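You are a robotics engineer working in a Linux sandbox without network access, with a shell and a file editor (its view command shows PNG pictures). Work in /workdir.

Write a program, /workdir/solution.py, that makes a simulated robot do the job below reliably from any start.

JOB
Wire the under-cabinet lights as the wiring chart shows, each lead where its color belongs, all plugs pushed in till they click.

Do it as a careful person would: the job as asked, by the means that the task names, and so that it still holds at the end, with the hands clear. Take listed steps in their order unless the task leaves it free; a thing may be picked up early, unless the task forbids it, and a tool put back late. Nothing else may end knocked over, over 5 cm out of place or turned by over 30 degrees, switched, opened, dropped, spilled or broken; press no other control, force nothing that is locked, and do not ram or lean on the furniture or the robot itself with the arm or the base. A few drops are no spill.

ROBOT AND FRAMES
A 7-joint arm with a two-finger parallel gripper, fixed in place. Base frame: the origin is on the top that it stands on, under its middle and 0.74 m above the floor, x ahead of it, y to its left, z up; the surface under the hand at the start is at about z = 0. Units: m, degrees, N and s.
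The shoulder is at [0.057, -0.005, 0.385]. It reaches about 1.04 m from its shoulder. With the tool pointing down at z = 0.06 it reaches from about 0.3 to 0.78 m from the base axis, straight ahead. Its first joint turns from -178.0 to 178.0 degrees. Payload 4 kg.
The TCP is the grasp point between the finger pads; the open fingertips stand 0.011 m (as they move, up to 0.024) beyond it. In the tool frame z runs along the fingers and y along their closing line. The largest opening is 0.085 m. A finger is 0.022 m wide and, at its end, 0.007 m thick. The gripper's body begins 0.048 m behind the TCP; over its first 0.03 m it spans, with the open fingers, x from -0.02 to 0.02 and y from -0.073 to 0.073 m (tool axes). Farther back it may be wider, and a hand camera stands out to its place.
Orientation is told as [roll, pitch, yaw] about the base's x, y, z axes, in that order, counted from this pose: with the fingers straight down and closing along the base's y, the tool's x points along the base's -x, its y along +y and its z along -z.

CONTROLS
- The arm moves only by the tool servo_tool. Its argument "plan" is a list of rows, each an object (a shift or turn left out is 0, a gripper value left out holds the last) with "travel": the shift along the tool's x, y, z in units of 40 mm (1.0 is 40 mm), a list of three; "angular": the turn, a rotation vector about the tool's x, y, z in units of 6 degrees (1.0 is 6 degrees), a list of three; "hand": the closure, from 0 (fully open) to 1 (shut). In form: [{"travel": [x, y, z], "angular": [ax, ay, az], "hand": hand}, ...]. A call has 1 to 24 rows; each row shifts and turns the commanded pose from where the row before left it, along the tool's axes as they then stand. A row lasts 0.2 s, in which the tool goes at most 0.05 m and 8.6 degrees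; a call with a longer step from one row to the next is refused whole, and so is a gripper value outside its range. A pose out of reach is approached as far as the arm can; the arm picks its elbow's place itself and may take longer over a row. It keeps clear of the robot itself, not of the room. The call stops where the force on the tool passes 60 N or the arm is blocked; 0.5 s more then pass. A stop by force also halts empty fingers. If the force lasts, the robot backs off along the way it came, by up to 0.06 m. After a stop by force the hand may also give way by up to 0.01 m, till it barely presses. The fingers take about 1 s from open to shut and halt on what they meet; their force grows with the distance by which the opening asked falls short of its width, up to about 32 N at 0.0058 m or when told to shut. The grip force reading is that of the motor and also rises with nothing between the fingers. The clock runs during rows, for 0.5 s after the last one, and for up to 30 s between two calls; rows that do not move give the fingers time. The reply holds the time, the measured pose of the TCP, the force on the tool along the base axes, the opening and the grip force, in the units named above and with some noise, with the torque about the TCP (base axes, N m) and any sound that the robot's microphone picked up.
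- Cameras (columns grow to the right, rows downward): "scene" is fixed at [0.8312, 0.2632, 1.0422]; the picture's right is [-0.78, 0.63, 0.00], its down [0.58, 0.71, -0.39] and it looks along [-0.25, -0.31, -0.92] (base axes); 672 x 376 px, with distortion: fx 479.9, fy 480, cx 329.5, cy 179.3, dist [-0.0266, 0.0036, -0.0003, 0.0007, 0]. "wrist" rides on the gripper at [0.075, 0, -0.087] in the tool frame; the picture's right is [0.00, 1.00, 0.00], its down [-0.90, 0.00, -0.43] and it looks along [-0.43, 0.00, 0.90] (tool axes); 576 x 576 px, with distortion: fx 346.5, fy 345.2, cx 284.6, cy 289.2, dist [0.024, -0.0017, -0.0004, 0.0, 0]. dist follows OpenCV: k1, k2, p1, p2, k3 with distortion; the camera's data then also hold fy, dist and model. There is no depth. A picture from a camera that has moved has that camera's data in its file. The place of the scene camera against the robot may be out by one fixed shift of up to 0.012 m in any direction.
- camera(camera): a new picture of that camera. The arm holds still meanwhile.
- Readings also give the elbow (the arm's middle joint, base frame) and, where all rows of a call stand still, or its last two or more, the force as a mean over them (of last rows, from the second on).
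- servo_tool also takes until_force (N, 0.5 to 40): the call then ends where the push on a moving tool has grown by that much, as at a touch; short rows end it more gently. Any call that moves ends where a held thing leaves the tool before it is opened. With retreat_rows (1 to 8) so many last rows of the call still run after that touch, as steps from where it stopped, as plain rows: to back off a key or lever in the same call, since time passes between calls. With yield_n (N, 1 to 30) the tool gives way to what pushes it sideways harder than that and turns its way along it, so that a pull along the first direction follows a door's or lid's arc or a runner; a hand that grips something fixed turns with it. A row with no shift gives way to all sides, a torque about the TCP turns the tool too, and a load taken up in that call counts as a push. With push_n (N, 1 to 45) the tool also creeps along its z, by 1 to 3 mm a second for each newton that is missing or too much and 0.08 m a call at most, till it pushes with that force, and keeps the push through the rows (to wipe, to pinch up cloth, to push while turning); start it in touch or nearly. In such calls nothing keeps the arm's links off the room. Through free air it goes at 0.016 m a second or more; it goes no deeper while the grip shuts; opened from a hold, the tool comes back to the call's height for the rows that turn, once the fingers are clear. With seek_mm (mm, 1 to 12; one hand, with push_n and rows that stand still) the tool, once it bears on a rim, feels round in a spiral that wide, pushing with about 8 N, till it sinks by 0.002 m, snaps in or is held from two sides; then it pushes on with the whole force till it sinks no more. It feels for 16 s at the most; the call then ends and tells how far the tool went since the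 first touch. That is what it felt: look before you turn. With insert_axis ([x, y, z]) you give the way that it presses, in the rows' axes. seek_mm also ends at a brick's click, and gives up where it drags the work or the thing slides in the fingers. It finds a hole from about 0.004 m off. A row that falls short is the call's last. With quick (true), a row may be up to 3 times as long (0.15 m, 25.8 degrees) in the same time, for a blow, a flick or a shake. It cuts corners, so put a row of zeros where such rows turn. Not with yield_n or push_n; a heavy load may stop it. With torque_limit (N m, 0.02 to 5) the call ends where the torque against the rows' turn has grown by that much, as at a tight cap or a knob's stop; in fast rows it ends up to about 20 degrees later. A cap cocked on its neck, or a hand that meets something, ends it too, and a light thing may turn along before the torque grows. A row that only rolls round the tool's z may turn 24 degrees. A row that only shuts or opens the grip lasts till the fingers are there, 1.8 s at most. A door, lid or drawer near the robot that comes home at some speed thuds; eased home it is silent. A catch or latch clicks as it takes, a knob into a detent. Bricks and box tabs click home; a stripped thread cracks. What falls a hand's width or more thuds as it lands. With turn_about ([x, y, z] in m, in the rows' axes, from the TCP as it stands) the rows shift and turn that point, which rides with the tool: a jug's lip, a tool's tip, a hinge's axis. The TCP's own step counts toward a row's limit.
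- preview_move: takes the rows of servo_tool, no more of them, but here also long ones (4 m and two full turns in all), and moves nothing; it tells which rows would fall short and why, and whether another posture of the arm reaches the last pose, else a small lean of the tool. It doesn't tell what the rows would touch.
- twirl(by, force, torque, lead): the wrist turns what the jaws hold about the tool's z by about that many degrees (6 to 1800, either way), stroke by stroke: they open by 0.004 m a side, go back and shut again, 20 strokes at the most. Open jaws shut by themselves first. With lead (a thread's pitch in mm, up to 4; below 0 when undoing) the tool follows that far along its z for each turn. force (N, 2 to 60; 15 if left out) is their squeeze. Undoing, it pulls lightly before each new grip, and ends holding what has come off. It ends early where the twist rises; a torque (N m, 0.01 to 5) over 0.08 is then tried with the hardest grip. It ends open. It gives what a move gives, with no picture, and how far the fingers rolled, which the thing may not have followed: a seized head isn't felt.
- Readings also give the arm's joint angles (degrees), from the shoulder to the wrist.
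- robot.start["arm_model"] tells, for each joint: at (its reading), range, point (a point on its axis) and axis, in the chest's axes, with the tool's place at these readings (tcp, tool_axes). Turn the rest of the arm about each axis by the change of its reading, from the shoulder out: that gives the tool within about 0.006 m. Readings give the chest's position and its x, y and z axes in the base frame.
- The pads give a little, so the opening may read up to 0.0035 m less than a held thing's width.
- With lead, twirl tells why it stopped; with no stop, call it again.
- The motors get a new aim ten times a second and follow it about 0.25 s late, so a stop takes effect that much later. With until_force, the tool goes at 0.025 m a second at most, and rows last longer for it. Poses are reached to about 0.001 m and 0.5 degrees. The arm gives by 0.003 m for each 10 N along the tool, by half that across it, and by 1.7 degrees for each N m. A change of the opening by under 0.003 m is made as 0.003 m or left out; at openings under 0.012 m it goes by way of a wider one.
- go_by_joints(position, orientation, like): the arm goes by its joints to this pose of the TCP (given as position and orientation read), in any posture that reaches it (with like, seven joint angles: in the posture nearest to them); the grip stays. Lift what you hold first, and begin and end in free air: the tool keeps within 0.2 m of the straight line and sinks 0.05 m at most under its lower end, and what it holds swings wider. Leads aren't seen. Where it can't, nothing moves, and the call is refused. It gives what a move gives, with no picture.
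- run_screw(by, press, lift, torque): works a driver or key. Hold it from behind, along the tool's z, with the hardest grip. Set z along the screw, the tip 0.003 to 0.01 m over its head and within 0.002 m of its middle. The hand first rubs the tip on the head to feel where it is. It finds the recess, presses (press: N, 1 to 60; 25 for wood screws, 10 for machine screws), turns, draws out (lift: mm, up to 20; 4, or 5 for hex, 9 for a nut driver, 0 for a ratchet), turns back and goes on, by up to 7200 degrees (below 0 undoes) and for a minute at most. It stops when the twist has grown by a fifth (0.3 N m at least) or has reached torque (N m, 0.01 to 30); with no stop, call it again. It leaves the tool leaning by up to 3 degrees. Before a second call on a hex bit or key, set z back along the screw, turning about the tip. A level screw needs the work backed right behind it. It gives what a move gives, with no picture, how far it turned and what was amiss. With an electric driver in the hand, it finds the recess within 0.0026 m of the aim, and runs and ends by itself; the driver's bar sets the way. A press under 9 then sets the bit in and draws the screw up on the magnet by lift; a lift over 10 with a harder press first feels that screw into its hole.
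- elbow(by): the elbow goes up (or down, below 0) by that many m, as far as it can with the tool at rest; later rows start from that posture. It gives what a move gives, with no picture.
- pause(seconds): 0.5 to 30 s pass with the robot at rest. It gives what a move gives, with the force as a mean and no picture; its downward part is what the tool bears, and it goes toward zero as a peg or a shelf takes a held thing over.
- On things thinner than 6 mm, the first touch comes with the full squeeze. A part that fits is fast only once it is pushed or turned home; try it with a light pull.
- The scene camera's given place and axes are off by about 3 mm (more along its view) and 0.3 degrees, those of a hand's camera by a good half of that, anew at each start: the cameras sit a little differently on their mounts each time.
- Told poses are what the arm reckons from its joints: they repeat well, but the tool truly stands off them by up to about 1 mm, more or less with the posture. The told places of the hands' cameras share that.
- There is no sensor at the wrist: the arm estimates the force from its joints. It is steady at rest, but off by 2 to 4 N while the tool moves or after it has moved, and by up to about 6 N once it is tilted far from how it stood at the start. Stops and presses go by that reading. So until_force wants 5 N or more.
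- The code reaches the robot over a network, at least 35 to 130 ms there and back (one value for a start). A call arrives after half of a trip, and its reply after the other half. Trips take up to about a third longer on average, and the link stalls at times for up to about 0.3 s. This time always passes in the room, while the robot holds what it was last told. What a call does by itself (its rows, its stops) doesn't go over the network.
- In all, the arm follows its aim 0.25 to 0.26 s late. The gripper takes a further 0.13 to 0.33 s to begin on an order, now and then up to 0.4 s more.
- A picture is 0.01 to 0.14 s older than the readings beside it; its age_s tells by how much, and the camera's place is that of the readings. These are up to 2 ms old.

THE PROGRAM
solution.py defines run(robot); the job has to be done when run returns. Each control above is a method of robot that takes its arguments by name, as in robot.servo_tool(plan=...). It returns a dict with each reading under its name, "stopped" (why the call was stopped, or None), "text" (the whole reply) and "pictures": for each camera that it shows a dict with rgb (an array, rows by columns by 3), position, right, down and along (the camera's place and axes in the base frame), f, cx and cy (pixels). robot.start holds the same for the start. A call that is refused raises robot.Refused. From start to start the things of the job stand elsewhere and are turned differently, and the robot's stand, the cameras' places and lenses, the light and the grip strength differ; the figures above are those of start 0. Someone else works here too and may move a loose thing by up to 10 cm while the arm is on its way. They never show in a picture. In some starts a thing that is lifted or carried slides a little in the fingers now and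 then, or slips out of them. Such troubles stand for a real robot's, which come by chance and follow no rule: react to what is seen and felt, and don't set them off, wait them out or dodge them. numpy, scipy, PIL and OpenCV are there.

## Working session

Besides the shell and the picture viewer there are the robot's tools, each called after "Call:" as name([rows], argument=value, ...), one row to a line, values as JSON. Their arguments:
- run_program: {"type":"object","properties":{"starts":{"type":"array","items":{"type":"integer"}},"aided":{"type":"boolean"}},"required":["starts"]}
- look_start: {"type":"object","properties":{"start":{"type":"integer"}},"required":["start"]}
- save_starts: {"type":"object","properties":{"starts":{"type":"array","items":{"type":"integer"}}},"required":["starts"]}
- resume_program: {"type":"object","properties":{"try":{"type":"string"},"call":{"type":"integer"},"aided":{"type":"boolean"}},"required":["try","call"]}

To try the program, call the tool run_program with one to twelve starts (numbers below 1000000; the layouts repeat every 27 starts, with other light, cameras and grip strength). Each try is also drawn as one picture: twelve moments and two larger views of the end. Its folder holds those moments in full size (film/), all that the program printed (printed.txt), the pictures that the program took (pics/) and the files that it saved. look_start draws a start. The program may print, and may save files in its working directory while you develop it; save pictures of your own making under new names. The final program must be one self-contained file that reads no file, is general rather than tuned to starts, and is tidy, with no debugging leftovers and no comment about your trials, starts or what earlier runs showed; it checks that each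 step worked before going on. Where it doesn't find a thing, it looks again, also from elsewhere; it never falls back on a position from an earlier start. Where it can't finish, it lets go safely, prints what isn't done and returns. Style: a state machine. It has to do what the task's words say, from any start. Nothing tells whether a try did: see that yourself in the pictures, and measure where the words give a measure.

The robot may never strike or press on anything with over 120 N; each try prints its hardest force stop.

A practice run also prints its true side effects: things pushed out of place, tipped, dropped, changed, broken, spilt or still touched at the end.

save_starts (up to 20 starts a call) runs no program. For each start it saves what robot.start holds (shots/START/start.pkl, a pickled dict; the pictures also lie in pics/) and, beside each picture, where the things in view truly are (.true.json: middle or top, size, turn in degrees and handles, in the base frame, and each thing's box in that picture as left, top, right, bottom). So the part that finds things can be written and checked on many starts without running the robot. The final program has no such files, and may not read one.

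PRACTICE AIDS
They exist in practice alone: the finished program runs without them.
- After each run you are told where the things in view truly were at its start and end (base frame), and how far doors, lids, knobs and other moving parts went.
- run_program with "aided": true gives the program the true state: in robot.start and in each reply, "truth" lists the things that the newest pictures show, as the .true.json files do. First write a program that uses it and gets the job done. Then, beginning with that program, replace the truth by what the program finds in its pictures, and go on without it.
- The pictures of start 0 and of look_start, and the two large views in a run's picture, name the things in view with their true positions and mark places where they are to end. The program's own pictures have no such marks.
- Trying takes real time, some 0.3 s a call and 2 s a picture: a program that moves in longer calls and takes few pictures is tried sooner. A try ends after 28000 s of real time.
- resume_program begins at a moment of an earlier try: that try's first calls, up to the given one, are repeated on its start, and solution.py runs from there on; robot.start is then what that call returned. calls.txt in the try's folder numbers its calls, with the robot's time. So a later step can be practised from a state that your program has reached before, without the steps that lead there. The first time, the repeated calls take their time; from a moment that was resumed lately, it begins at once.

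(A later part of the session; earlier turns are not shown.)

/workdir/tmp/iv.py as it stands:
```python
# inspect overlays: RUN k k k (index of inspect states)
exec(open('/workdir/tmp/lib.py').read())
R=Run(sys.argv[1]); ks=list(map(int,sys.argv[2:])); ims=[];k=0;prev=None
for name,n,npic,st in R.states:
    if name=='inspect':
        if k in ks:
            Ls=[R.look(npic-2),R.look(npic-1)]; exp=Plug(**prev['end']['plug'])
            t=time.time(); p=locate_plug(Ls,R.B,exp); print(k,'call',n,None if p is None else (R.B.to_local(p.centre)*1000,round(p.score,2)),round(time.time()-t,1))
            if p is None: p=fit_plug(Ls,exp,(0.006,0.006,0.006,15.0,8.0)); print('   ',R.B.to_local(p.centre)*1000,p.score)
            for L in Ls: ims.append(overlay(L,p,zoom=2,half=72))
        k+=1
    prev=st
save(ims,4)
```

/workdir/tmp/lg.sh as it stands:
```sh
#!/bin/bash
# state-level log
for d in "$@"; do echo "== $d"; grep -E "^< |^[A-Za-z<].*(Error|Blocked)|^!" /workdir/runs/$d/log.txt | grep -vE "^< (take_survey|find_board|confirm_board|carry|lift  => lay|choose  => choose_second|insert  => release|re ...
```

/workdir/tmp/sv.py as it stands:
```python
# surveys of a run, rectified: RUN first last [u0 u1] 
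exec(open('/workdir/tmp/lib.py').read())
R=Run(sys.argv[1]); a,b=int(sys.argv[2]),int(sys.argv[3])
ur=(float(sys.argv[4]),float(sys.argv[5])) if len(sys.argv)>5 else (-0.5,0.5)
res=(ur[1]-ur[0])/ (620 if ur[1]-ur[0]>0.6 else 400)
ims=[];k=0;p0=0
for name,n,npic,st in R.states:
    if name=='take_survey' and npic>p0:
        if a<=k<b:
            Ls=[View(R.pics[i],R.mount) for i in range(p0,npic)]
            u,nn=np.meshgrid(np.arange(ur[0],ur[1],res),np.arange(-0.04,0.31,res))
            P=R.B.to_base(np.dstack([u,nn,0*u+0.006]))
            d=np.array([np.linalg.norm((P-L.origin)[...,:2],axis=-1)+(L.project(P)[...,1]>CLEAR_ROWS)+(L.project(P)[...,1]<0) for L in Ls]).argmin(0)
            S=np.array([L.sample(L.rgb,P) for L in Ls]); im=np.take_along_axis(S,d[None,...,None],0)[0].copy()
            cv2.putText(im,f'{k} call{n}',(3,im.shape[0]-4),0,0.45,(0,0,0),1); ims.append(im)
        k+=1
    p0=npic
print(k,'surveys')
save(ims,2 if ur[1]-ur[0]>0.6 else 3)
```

```bash
cd /workdir && tmp/lg.sh 028_start32 | cut -c1-150; python tmp/sv.py 028_start32 0 6 -0.5 0.15
```

```text
== 028_start32
< calibrate [ 0.8 0.9 -0.7 0.3 -8. -0.3] => take_survey
< choose blue [-324. 98.5 8. ] yaw -176 rise -0 sc 134 -> None => inspect
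< inspect blue [-325.9 100.7 6.5] yaw -176 rise -0 sc 89 -> None cost 0.14 op 25 low 2.1 at [-322. 100.] => take
< take [-1.3 -0. 20.6] 7.0 op 13.2 => lift
< lay dimmer SENSOR spot [-295. 280.] => insert
< choose_second_end blue [-287.3 281.2 8. ] yaw -139 rise -0 sc 136 -> sensor OUT bend -35 off [8. 1.] => inspect
< inspect blue [-287.3 283.3 6.5] yaw -138 rise -0 sc 91 -> sensor OUT cost 0.14 op 25 low 2.1 at [-284. 281.] => take
< take [-0.5 -0. 20.4] 7.1 op 13.2 => carry
< choose yellow [95.4 60.8 8. ] yaw 179 rise -0 sc 126 -> sensor OUT => inspect
< inspect yellow [94.6 63.1 6.5] yaw 179 rise -0 sc 86 -> sensor OUT cost 0.00 op 25 low 2.1 at [96. 63.] => take
< take [-0.5 0. 18.7] 0.1 op 12.9 => lift
< lay puck 2 spot [ 86. 267.] => insert
< choose_second_end yellow [ 91.1 268. 8. ] yaw -143 rise -0 sc 130 -> splitter 2 bend -53 off [5. 1.] => inspect
< inspect yellow [ 90.5 270.4 6.7] yaw -143 rise -1 sc 82 -> splitter 2 cost 0.00 op 25 low 2.1 at [ 91. 270.] => take
< take [-1. -0. 18.4] 0.1 op 13.2 => carry
< choose black [-71.4 11. 8. ] yaw 12 rise -0 sc 123 -> splitter 2 => inspect
< inspect black [-71.5 12.7 6.7] yaw 13 rise -1 sc 80 -> splitter 2 => take_survey
< choose red [-274.8 63.7 8. ] yaw -161 rise -0 sc 124 -> splitter 2 => inspect
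< inspect red [-276. 65.7 6.5] yaw -159 rise -0 sc 90 -> splitter 2 cost 0.00 op 25 low 2.1 at [-275. 65.] => take
< take [-2. -0. 19.7] 0.0 op 13.2 => lift
< lift => put_down
< put_down => take_survey
< choose black [-452.6 26.6 8. ] yaw 171 rise 0 sc 120 -> splitter 2 => inspect
< inspect black [-455.4 27.6 6.5] yaw 170 rise -0 sc 85 -> splitter 2 cost 0.35 op 25 low 2.1 at [-452. 28.] => take
< take [-1.5 0. 20.9] 7.0 op 13.2 => lift
< lay dimmer IN spot [-335. 280.] => insert
< choose_second_end black [-325. 285.1 8. ] yaw -136 rise -0 sc 125 -> driver OUT bend -32 off [10. 5.] => inspect
< inspect black [-325. 285.9 6.5] yaw -137 rise 0 sc 85 -> driver OUT cost 0.35 op 25 low 2.1 at [-322. 283.] => take
< take [-1.3 -0. 20.8] 7.3 op 13.2 => carry
< choose yellow [-16.2 132.3 8. ] yaw 179 rise -0 sc 135 -> driver OUT => inspect
< inspect yellow [-18.2 134.6 6.5] yaw 179 rise 0 sc 85 -> driver OUT cost 0.00 op 25 low 2.1 at [-17. 135.] => take
< take [-0.8 0. 19. ] -0.0 op 13.2 => lift
< lay splitter 1 spot [-55. 280.] => insert
< choose_second_end yellow [-51.5 284. 8. ] yaw -139 rise -0 sc 131 -> puck 1 bend -59 off [3. 4.] => inspect
< inspect yellow [-51.8 285.9 6.5] yaw -138 rise -0 sc 80 -> puck 1 cost 0.00 op 25 low 2.1 at [-51. 285.] => take
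< take [-1.4 0. 18.8] 0.2 op 12.9 => carry
< insert => level
< level => release
< choose yellow [ 37.2 204. 8. ] yaw 176 rise -0 sc 136 -> puck 1 => inspect
< inspect yellow [ 35.5 206.3 6.5] yaw 176 rise 0 sc 87 -> puck 1 cost 0.64 op 25 low 2.1 at [ 37. 206.] => take
< take [-1.8 0. 19.9] -0.1 op 12.9 => lift
< lay puck 3 spot [135. 221.] => insert
< choose_second_end yellow [149.6 210.1 8. ] yaw -162 rise -0 sc 126 -> splitter 3 bend -72 off [ 15. -11.] => inspect
< inspect yellow [148.5 212.8 6.5] yaw -162 rise -0 sc 80 -> splitter 3 cost 0.00 op 25 low 2.1 at [150. 212.] => take
< take [-1.6 0. 18.3] 0.1 op 12.9 => carry
< choose red [-228.6 150.9 8. ] yaw -137 rise 0 sc 93 -> splitter 3 => inspect
< inspect red [-228.6 150.9 8. ] yaw -137 rise 0 sc 93 -> splitter 3 cost 0.00 op 25 low 2.1 at [150. 212.] => take_survey
< choose red [-228.3 151. 8. ] yaw -137 rise 0 sc 96 -> splitter 3 => inspect
< inspect red [-228.3 151. 8. ] yaw -137 rise 0 sc 96 -> splitter 3 cost 0.00 op 25 low 2.1 at [150. 212.] => take_survey
< choose red [-227.8 151.3 8. ] yaw -136 rise 0 sc 99 -> splitter 3 => tow
! tow Blocked("stopped in row 5: the force on the tool changed by as much as was asked; the commanded pose now lies on the row's line, as far along as
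< recover => take_survey
< choose red [-235.3 160.4 8. ] yaw -135 rise -0 sc 106 -> splitter 3 => inspect
< inspect red [-236.5 162.9 6.7] yaw -134 rise -1 sc 64 -> splitter 3 cost 0.00 op 25 low 2.1 at [-236. 162.] => take
< take => take_survey
< choose red [-237.4 162. 8. ] yaw -136 rise 0 sc 119 -> splitter 3 => inspect
< inspect red [-237.4 162. 8. ] yaw -136 rise 0 sc 119 -> splitter 3 cost 0.00 op 25 low 2.1 at [-236. 162.] => take_survey
< choose red [-237.2 161.5 8. ] yaw -137 rise 0 sc 116 -> splitter 3 => tow
< tow cost 1.03 op 16 low 0.6 at [-296. 112.] => take_survey
< choose red [-268.4 181.1 8. ] yaw -134 rise -0 sc 114 -> splitter 3 => inspect
< inspect red [-268.4 181.1 8. ] yaw -134 rise -0 sc 114 -> splitter 3 cost 1.03 op 16 low 0.6 at [-296. 112.] => take_survey
< choose red [-268.6 181.4 8. ] yaw -135 rise -0 sc 114 -> splitter 3 => inspect
< inspect red [-268.6 181.4 8. ] yaw -135 rise -0 sc 114 -> splitter 3 cost 1.03 op 16 low 0.6 at [-296. 112.] => take_survey
< choose red [-268.3 180.7 8. ] yaw -136 rise 0 sc 114 -> splitter 3 => tow
< tow cost 0.31 op 16 low 0.6 at [-254. 146.] => take_survey
< choose red [-225.6 227.7 8. ] yaw -96 rise 0 sc 136 -> splitter 3 => inspect
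< inspect red [-225.8 229.9 7.3] yaw -98 rise -4 sc 76 -> splitter 3 cost 0.00 op 25 low 2.1 at [-226. 230.] => take
< take => take_survey
< choose red [-225.6 227.4 8. ] yaw -98 rise 0 sc 137 -> splitter 3 => inspect
< inspect red [-226. 230. 6.7] yaw -99 rise -1 sc 77 -> splitter 3 cost 0.00 op 25 low 2.1 at [-226. 229.] => take
< take => take_survey
< choose red [-226.1 227.2 8. ] yaw -99 rise 0 sc 137 -> splitter 3 => tow
< tow cost 0.27 op 16 low 0.6 at [-233. 184.] => take_survey
< choose red [-199.5 185.7 8. ] yaw -82 rise 0 sc 135 -> splitter 3 => inspect
< inspect red [-199.5 188. 7.3] yaw -83 rise -5 sc 73 -> splitter 3 cost 0.00 op 25 low 2.1 at [-199. 188.] => take
< take => take_survey
< choose red [-199.9 185.9 8. ] yaw -83 rise 0 sc 137 -> splitter 3 => inspect
< inspect red [-200.2 187.9 7.3] yaw -84 rise -5 sc 73 -> splitter 3 cost 0.00 op 25 low 2.1 at [-200. 188.] => take
< take => take_survey
< choose red [-200.2 186. 8. ] yaw -83 rise 0 sc 137 -> splitter 3 => tow
< tow cost 0.81 op 16 low 0.6 at [-268. 139.] => take_survey
< choose red [-200.2 186. 8. ] yaw -83 rise 0 sc 137 -> splitter 3 => check
< check [-1.4, -0.5, -3.3, -3.7, -1.9, -2.5, -3.4, -3.4, -3.3, -3.9] => finish
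< finish => None
28 surveys
```

View /workdir/tmp/a.png

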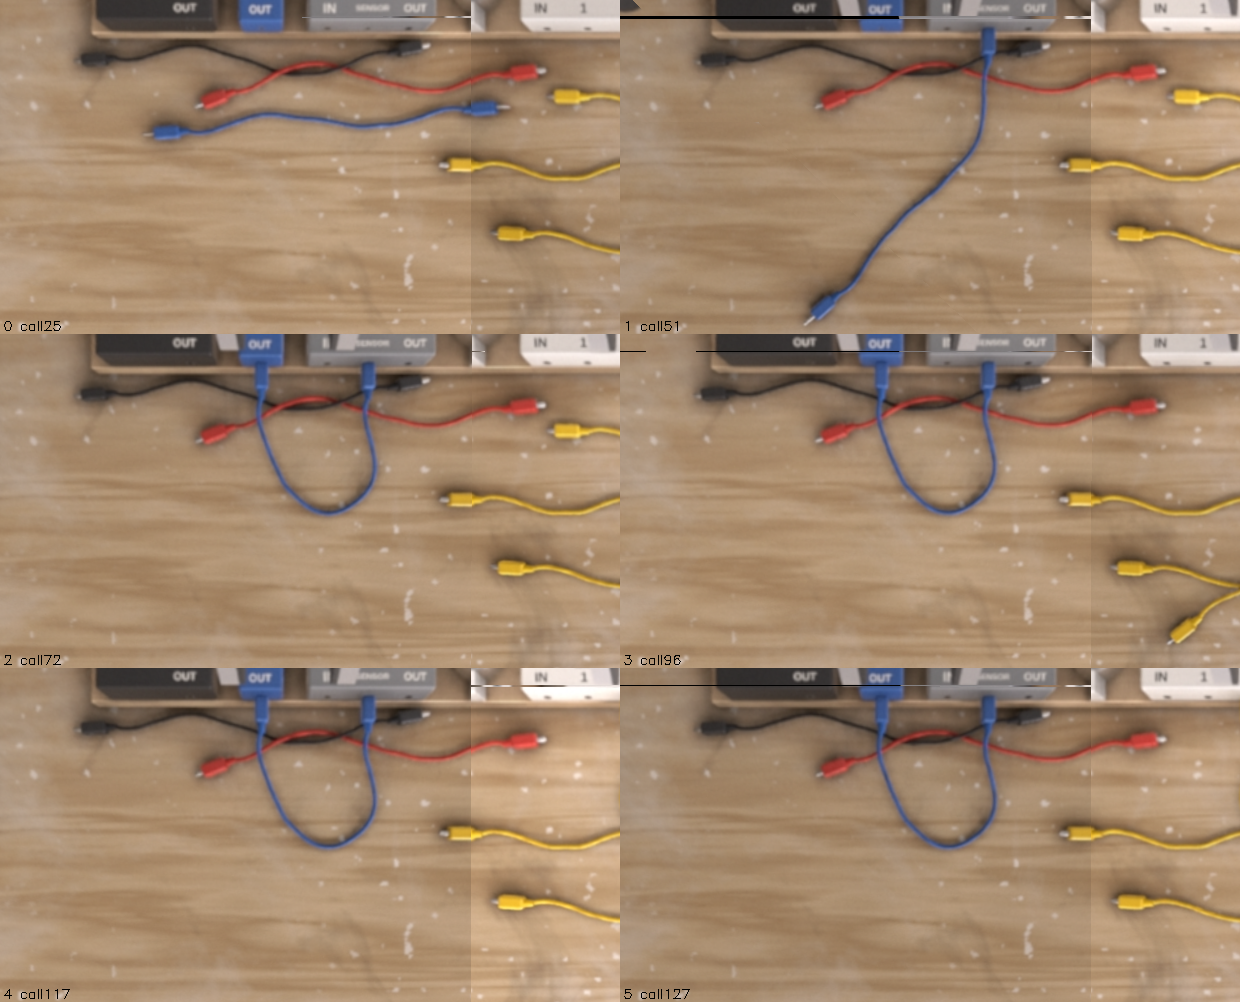

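```bash
cd /workdir && python tmp/sv.py 028_start32 6 15 -0.5 -0.1 && cp tmp/a.png tmp/b.png; grep -n -A8 "^> take$" runs/028_start32/log.txt | tail -40 | cut -c1-200; grep -c "^< inspect" runs/028_start32/log.txt; python tmp/iv.py 028_start32 12 14 18 20
```

```text
28 surveys
--
652:> take
653-    call 402 servo_tool 3 {} t 907.7 pos [0.4855, -0.234, 0.0767] F [0.0, 1.7, 1.7] op 0.0235 j [-32, 52, -3, 94, 0, 39, 157]  
654-    call 403 servo_tool 2 {} t 908.7 pos [0.4845, -0.2312, 0.0444] F [-0.7, 0.1, 1.6] op 0.0235 j [-32, 56, -3, 94, 1, 35, 156]  
655-    call 404 servo_tool 9 {'until_force': 8.0} t 911.0 pos [0.4835, -0.2308, 0.0264] F [0.0, 1.3, 0.4] op 0.0235 j [-32, 58, -3, 94, 1, 33, 156]  
656-    call 405 servo_tool 1 {} t 912.2 pos [0.4836, -0.2309, 0.0265] F [0.1, 1.2, 0.7] op 0.0179 j [-32, 58, -3, 94, 1, 33, 156]  
657-    call 406 servo_tool 1 {} t 913.3 pos [0.4835, -0.2308, 0.0264] F [0.0, 1.2, 0.3] op 0.0249 j [-32, 58, -3, 94, 1, 33, 156]  
658-    call 407 servo_tool 3 {} t 914.5 pos [0.4854, -0.2334, 0.0671] F [0.4, 0.3, -1.7] op 0.0249 j [-32, 53, -2, 94, 0, 37, 157]  
659-< take  => take_survey cpu 0.0
660-> take_survey
--
676:> take
677-    call 418 servo_tool 3 {} t 946.6 pos [0.4832, -0.2314, 0.0765] F [0.7, 1.6, 1.4] op 0.0249 j [-30, 50, -2, 98, 2, 32, 154]  
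678-    call 419 servo_tool 2 {} t 947.5 pos [0.4829, -0.2312, 0.0446] F [-0.2, 0.2, -0.5] op 0.0249 j [-29, 54, -1, 98, 1, 29, 155]  
679-    call 420 servo_tool 9 {'until_force': 8.0} t 949.9 pos [0.4825, -0.2308, 0.0268] F [-0.1, 0.3, 0.5] op 0.0249 j [-29, 56, -1, 98, 1, 27, 155]  
680-    call 421 servo_tool 1 {} t 951.2 pos [0.4824, -0.2308, 0.0268] F [0.0, 0.2, 0.6] op 0.0185 j [-29, 56, -1, 98, 1, 27, 155]  
681-    call 422 servo_tool 1 {} t 952.4 pos [0.4824, -0.2308, 0.0267] F [0.0, 0.2, 0.6] op 0.0249 j [-29, 56, -1, 98, 1, 27, 155]  
682-    call 423 servo_tool 3 {} t 953.5 pos [0.4829, -0.2316, 0.0666] F [1.0, 2.3, -1.4] op 0.0249 j [-30, 51, -1, 98, 2, 31, 154]  
683-< take  => take_survey cpu 0.0
684-> take_survey
--
719:> take
720-    call 447 servo_tool 2 {} t 1015.4 pos [0.4758, -0.1852, 0.0771] F [0.4, -0.2, -0.6] op 0.0244 j [-35, 51, -15, 100, 18, 36, 151]  
721-    call 448 servo_tool 2 {} t 1016.3 pos [0.474, -0.1832, 0.0449] F [0.2, 1.4, 0.0] op 0.0244 j [-34, 55, -14, 100, 20, 32, 150]  
722-    call 449 servo_tool 9 {'until_force': 8.0} t 1018.7 pos [0.4726, -0.1834, 0.0265] F [0.5, 2.0, 0.8] op 0.0244 j [-34, 57, -14, 100, 20, 30, 149]  
723-    call 450 servo_tool 1 {} t 1019.8 pos [0.4727, -0.1834, 0.0266] F [0.6, 1.8, 1.2] op 0.0179 j [-34, 57, -13, 100, 20, 30, 149]  
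724-    call 451 servo_tool 1 {} t 1021.0 pos [0.4727, -0.1834, 0.0266] F [0.6, 2.0, 0.8] op 0.0244 j [-34, 57, -13, 100, 20, 30, 149]  
725-    call 452 servo_tool 3 {} t 1022.1 pos [0.4747, -0.1847, 0.067] F [0.4, 1.1, -2.0] op 0.0244 j [-34, 52, -14, 100, 18, 35, 151]  
726-< take  => take_survey cpu 0.0
727-> take_survey
--
743:> take
744-    call 463 servo_tool 2 {} t 1055.0 pos [0.4752, -0.1855, 0.077] F [1.7, 1.9, 0.1] op 0.0244 j [-35, 51, -15, 100, 18, 36, 150]  
745-    call 464 servo_tool 2 {} t 1055.9 pos [0.4733, -0.1835, 0.0447] F [-0.2, 1.7, -0.1] op 0.0244 j [-34, 55, -14, 100, 20, 32, 149]  
746-    call 465 servo_tool 9 {'until_force': 8.0} t 1058.3 pos [0.4719, -0.183, 0.0263] F [0.6, 1.3, 1.6] op 0.0244 j [-33, 57, -13, 100, 20, 30, 149]  
747-    call 466 servo_tool 1 {} t 1059.4 pos [0.4718, -0.1829, 0.0263] F [0.5, 1.3, 1.8] op 0.0179 j [-33, 57, -13, 100, 20, 30, 149]  
748-    call 467 servo_tool 1 {} t 1060.6 pos [0.4718, -0.1829, 0.0263] F [0.6, 1.3, 1.5] op 0.0255 j [-33, 57, -13, 100, 20, 30, 149]  
749-    call 468 servo_tool 3 {} t 1061.7 pos [0.4743, -0.1849, 0.0663] F [0.3, 0.4, -2.5] op 0.0255 j [-34, 52, -14, 100, 18, 34, 150]  
750-< take  => take_survey cpu 0.0
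751-> take_survey
22
12 call 297 None 0.5
    [-230.7328  154.1697    1.7519] 0.42061622913415936
14 call 329 (array([-236.5412,  162.8713,    6.732 ]), np.float64(0.64)) 0.5
18 call 401 (array([-225.8426,  229.8662,    7.2588]), np.float64(0.76)) 0.4
20 call 446 (array([-199.457 ,  188.0212,    7.3255]), np.float64(0.73)) 0.3
```

View /workdir/tmp/b.png

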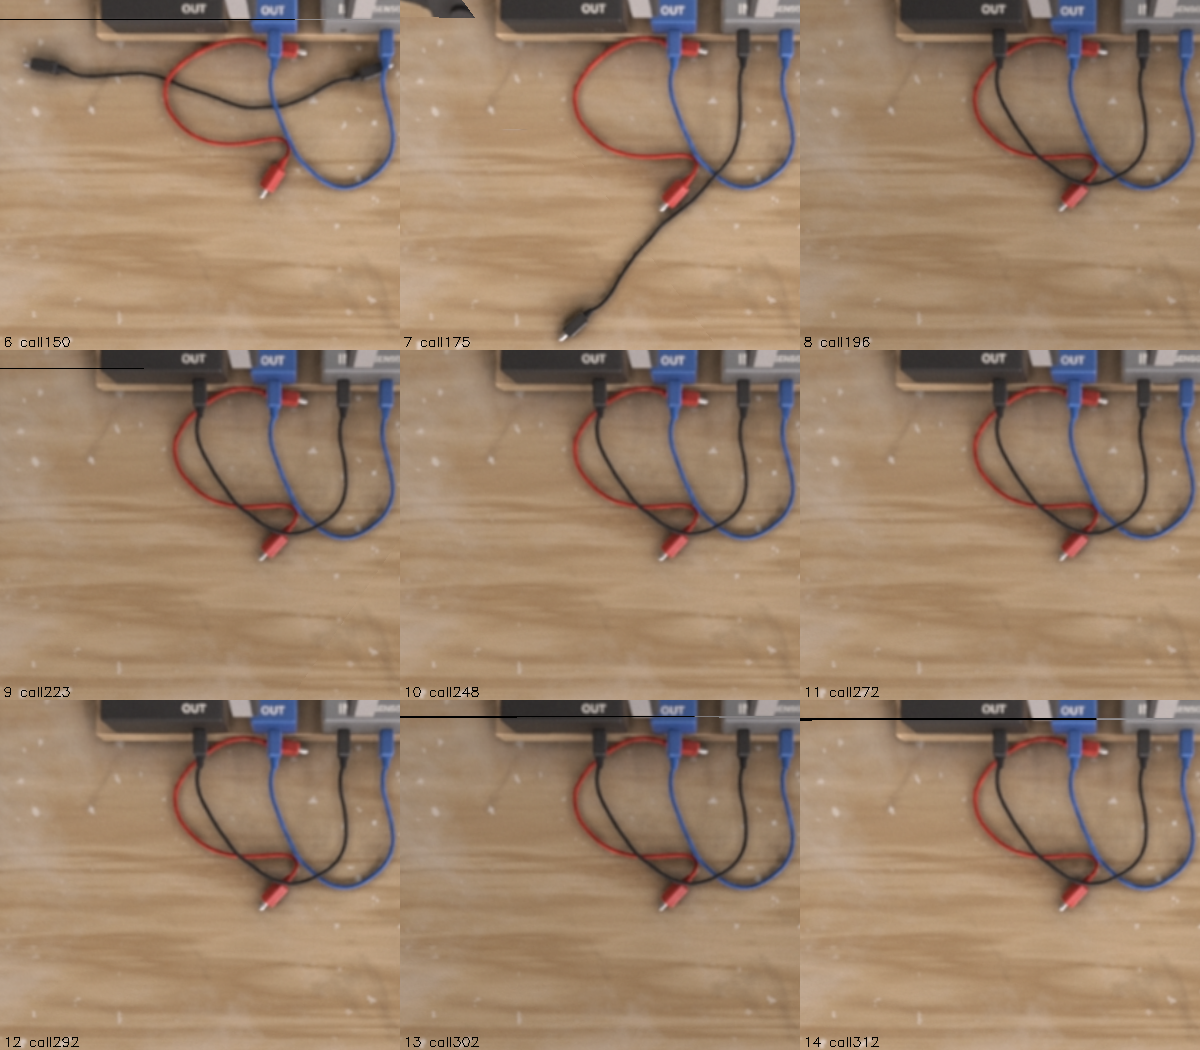

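View /workdir/tmp/a.png

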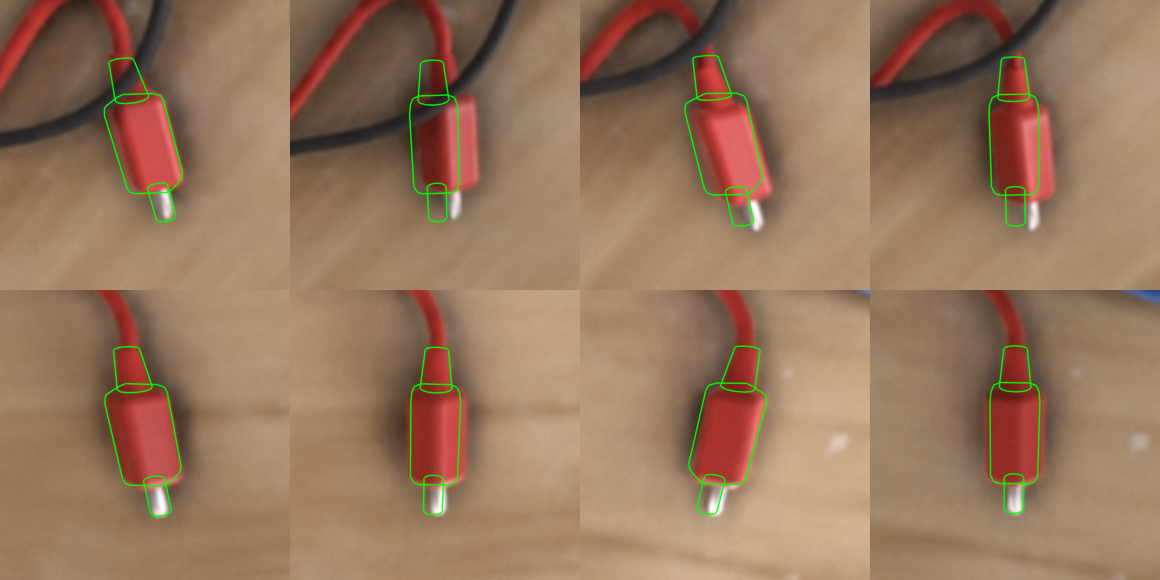

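```bash
cd /workdir && tmp/lg.sh 028_start43 | cut -c1-150 | head -40; grep -n -B6 -A3 " pop" runs/028_start43/log.txt | head -24 | cut -c1-220; python tmp/sv.py 028_start43 2 11 -0.5 0.1
```

```text
== 028_start43
< calibrate [-1.3 -0.6 -1.8 1.4 5.2 2.2] => take_survey
< choose black [-30.4 62.2 8. ] yaw -5 rise -0 sc 133 -> None => inspect
< inspect black [-29.4 60.9 6.5] yaw -3 rise -0 sc 81 -> None cost 0.04 op 25 low 1.6 at [-31. 61.] => take
< take [-1.6 0. 19. ] -0.3 op 12.9 => lift
< lay driver OUT spot [-92. 260.] => insert
< choose_second_end black [-101.6 265.6 8. ] yaw -38 rise -0 sc 129 -> dimmer IN bend 52 off [-10. 6.] => inspect
< inspect black [-100.6 265.5 6.5] yaw -37 rise -0 sc 82 -> dimmer IN cost 0.00 op 25 low 1.6 at [-102. 265.] => take
< take [-1.5 -0. 19.6] 0.0 op 13.2 => carry
< choose blue [-409.3 54.2 8. ] yaw 180 rise -0 sc 136 -> dimmer IN => inspect
< inspect blue [-410.1 53.5 7. ] yaw 180 rise -3 sc 89 -> dimmer IN => take_survey
< choose blue [-83.3 12.8 8. ] yaw 16 rise -0 sc 138 -> dimmer IN => inspect
< inspect blue [-82.3 11.4 6.7] yaw 18 rise -1 sc 91 -> dimmer IN => take_survey
< choose blue [-409.9 54.4 8. ] yaw 179 rise -0 sc 135 -> dimmer IN => tow
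! tow Blocked("stopped in row 15: the force on the tool changed by as much as was asked; the commanded pose now lies on the row's line, as far along a
< recover => take_survey
< check [-0.8, None] => take_survey
< choose_second_end black [-86.1 172.4 8. ] yaw 11 rise -0 sc 129 -> dimmer IN bend 91 off None => unplug
< unplug => lift
< lay driver OUT spot [-92. 260.] => insert
< choose_second_end black [-102.9 229.7 8. ] yaw -19 rise -0 sc 132 -> dimmer IN bend 71 off [-11. -30.] => inspect
< inspect black [-102.4 229.3 6.5] yaw -17 rise -0 sc 81 -> dimmer IN cost 0.00 op 25 low 1.6 at [-104. 229.] => take
< take [-1.4 0. 19.2] -0.1 op 12.9 => carry
< choose yellow [309.5 74.9 8. ] yaw 20 rise -0 sc 125 -> dimmer IN => inspect
< inspect yellow [311.5 74.3 6.5] yaw 18 rise -0 sc 85 -> dimmer IN cost 0.10 op 25 low 1.6 at [308. 76.] => take
< take [-2.5 -0. 20.4] 6.8 op 12.9 => lift
< lay splitter 2 spot [405. 221.] => insert
< choose_second_end yellow [390.9 202.4 8. ] yaw -13 rise -0 sc 113 -> puck 2 bend 63 off [-14. -18.] => inspect
< inspect yellow [392.6 203.6 6.5] yaw -14 rise -0 sc 86 -> puck 2 cost 0.10 op 25 low 1.6 at [389. 203.] => take
< take [-2.2 0. 20.4] 6.9 op 13.2 => carry
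< choose blue [13.7 22.8 8. ] yaw 47 rise 0 sc 139 -> puck 2 => inspect
< inspect blue [13.1 21.5 6.7] yaw 47 rise -1 sc 92 -> puck 2 => take_survey
< choose red [ 16.8 121.6 8. ] yaw 4 rise 0 sc 132 -> puck 2 => inspect
< inspect red [ 17.3 120.5 6.5] yaw 4 rise 0 sc 81 -> puck 2 cost 0.00 op 25 low 1.6 at [ 16. 121.] => take
< take [-0.9 -0. 19.5] 0.2 op 12.9 => lift
< lay splitter IN spot [-173. 212.] => insert
< choose_second_end red [-155.9 192.3 8. ] yaw -170 rise 0 sc 130 -> dimmer OUT bend -66 off [ 17. -20.] => inspect
< inspect red [-156.5 192.6 6.7] yaw -170 rise -1 sc 93 -> dimmer OUT cost 0.00 op 25 low 1.6 at [-155. 192.] => take
< take [-1.1 0. 19.1] 0.2 op 13.2 => carry
< choose yellow [308.3 188.7 8. ] yaw 8 rise -0 sc 118 -> dimmer OUT => inspect
151-    call 96 servo_tool 1 {} t 194.7 pos [0.6568, 0.3234, 0.0251] F [-0.1, 0.4, 2.5] op 0.0028 j [28, 75, 0, 45, -1, 60, -33]  
152-    call 97 servo_tool 15 {'until_force': 7.0} t 201.6 pos [0.5333, 0.3836, 0.0364] F [2.0, -2.2, 1.6] op 0.0025 j [40, 65, 2, 68, -1, 47, -43]  stopped in row 15: the force on the tool changed by as much as was aske
153-! tow Blocked("stopped in row 15: the force on the tool changed by as much as was asked; the commanded pose now lies on the row's line, as far along as the tool got")
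154-> recover
155-    call 98 servo_tool 1 {} t 203.8 pos [0.533, 0.3846, 0.0359] F [2.3, -0.8, 1.0] op 0.0241 j [40, 65, 1, 68, -1, 47, -43]  
156-    call 99 servo_tool 4 {} t 205.2 pos [0.5359, 0.376, 0.1097] F [6.4, -8.3, -9.4] op 0.0244 j [39, 58, 2, 69, -1, 54, -43]  
157:    call 100 servo_tool 4 {} t 207.3 pos [0.5299, 0.3915, 0.1219] F [-0.2, 1.0, 1.4] op 0.0232 j [40, 57, 1, 68, -2, 55, -44] pop 
158-    call 101 servo_tool 4 {} t 208.8 pos [0.5334, 0.384, 0.1168] F [-0.9, 1.0, 1.0] op 0.0232 j [40, 58, 2, 68, -1, 55, -43]  
159-< recover  => take_survey cpu 0.0
160-> take_survey
--
183-< choose_second_end  black [-86.1 172.4   8. ] yaw 11 rise -0 sc 129 -> dimmer IN bend 91 off None => unplug cpu 0.7
184-> unplug
185-    call 116 servo_tool 9 {} t 234.1 pos [0.6836, 0.2887, 0.1004] F [-1.1, -0.7, -0.1] op 0.0232 j [26, 66, 0, 52, 3, 58, 63]  
186-    call 117 servo_tool 2 {} t 235.2 pos [0.6863, 0.2885, 0.0688] F [-0.2, -0.1, 0.6] op 0.0232 j [26, 69, 0, 51, 3, 55, 63]  
187-    call 118 servo_tool 9 {'until_force': 8.0} t 237.5 pos [0.6881, 0.2885, 0.0502] F [-0.3, -0.3, 1.5] op 0.0232 j [26, 71, 0, 50, 3, 54, 63]  
188-    call 119 servo_tool 1 {} t 238.9 pos [0.6884, 0.2885, 0.0509] F [1.9, 0.5, 1.7] op 0.0132 j [26, 71, 0, 50, 3, 54, 63]  
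189:    call 120 servo_tool 10 {} t 241.4 pos [0.6879, 0.3235, 0.0504] F [0.6, 0.8, 0.0] op 0.0132 j [28, 74, 0, 44, 3, 58, 60] pop 
190-< unplug  => lift cpu 0.0
191-> lift
192-    pic 35 call 121 
18 surveys
```

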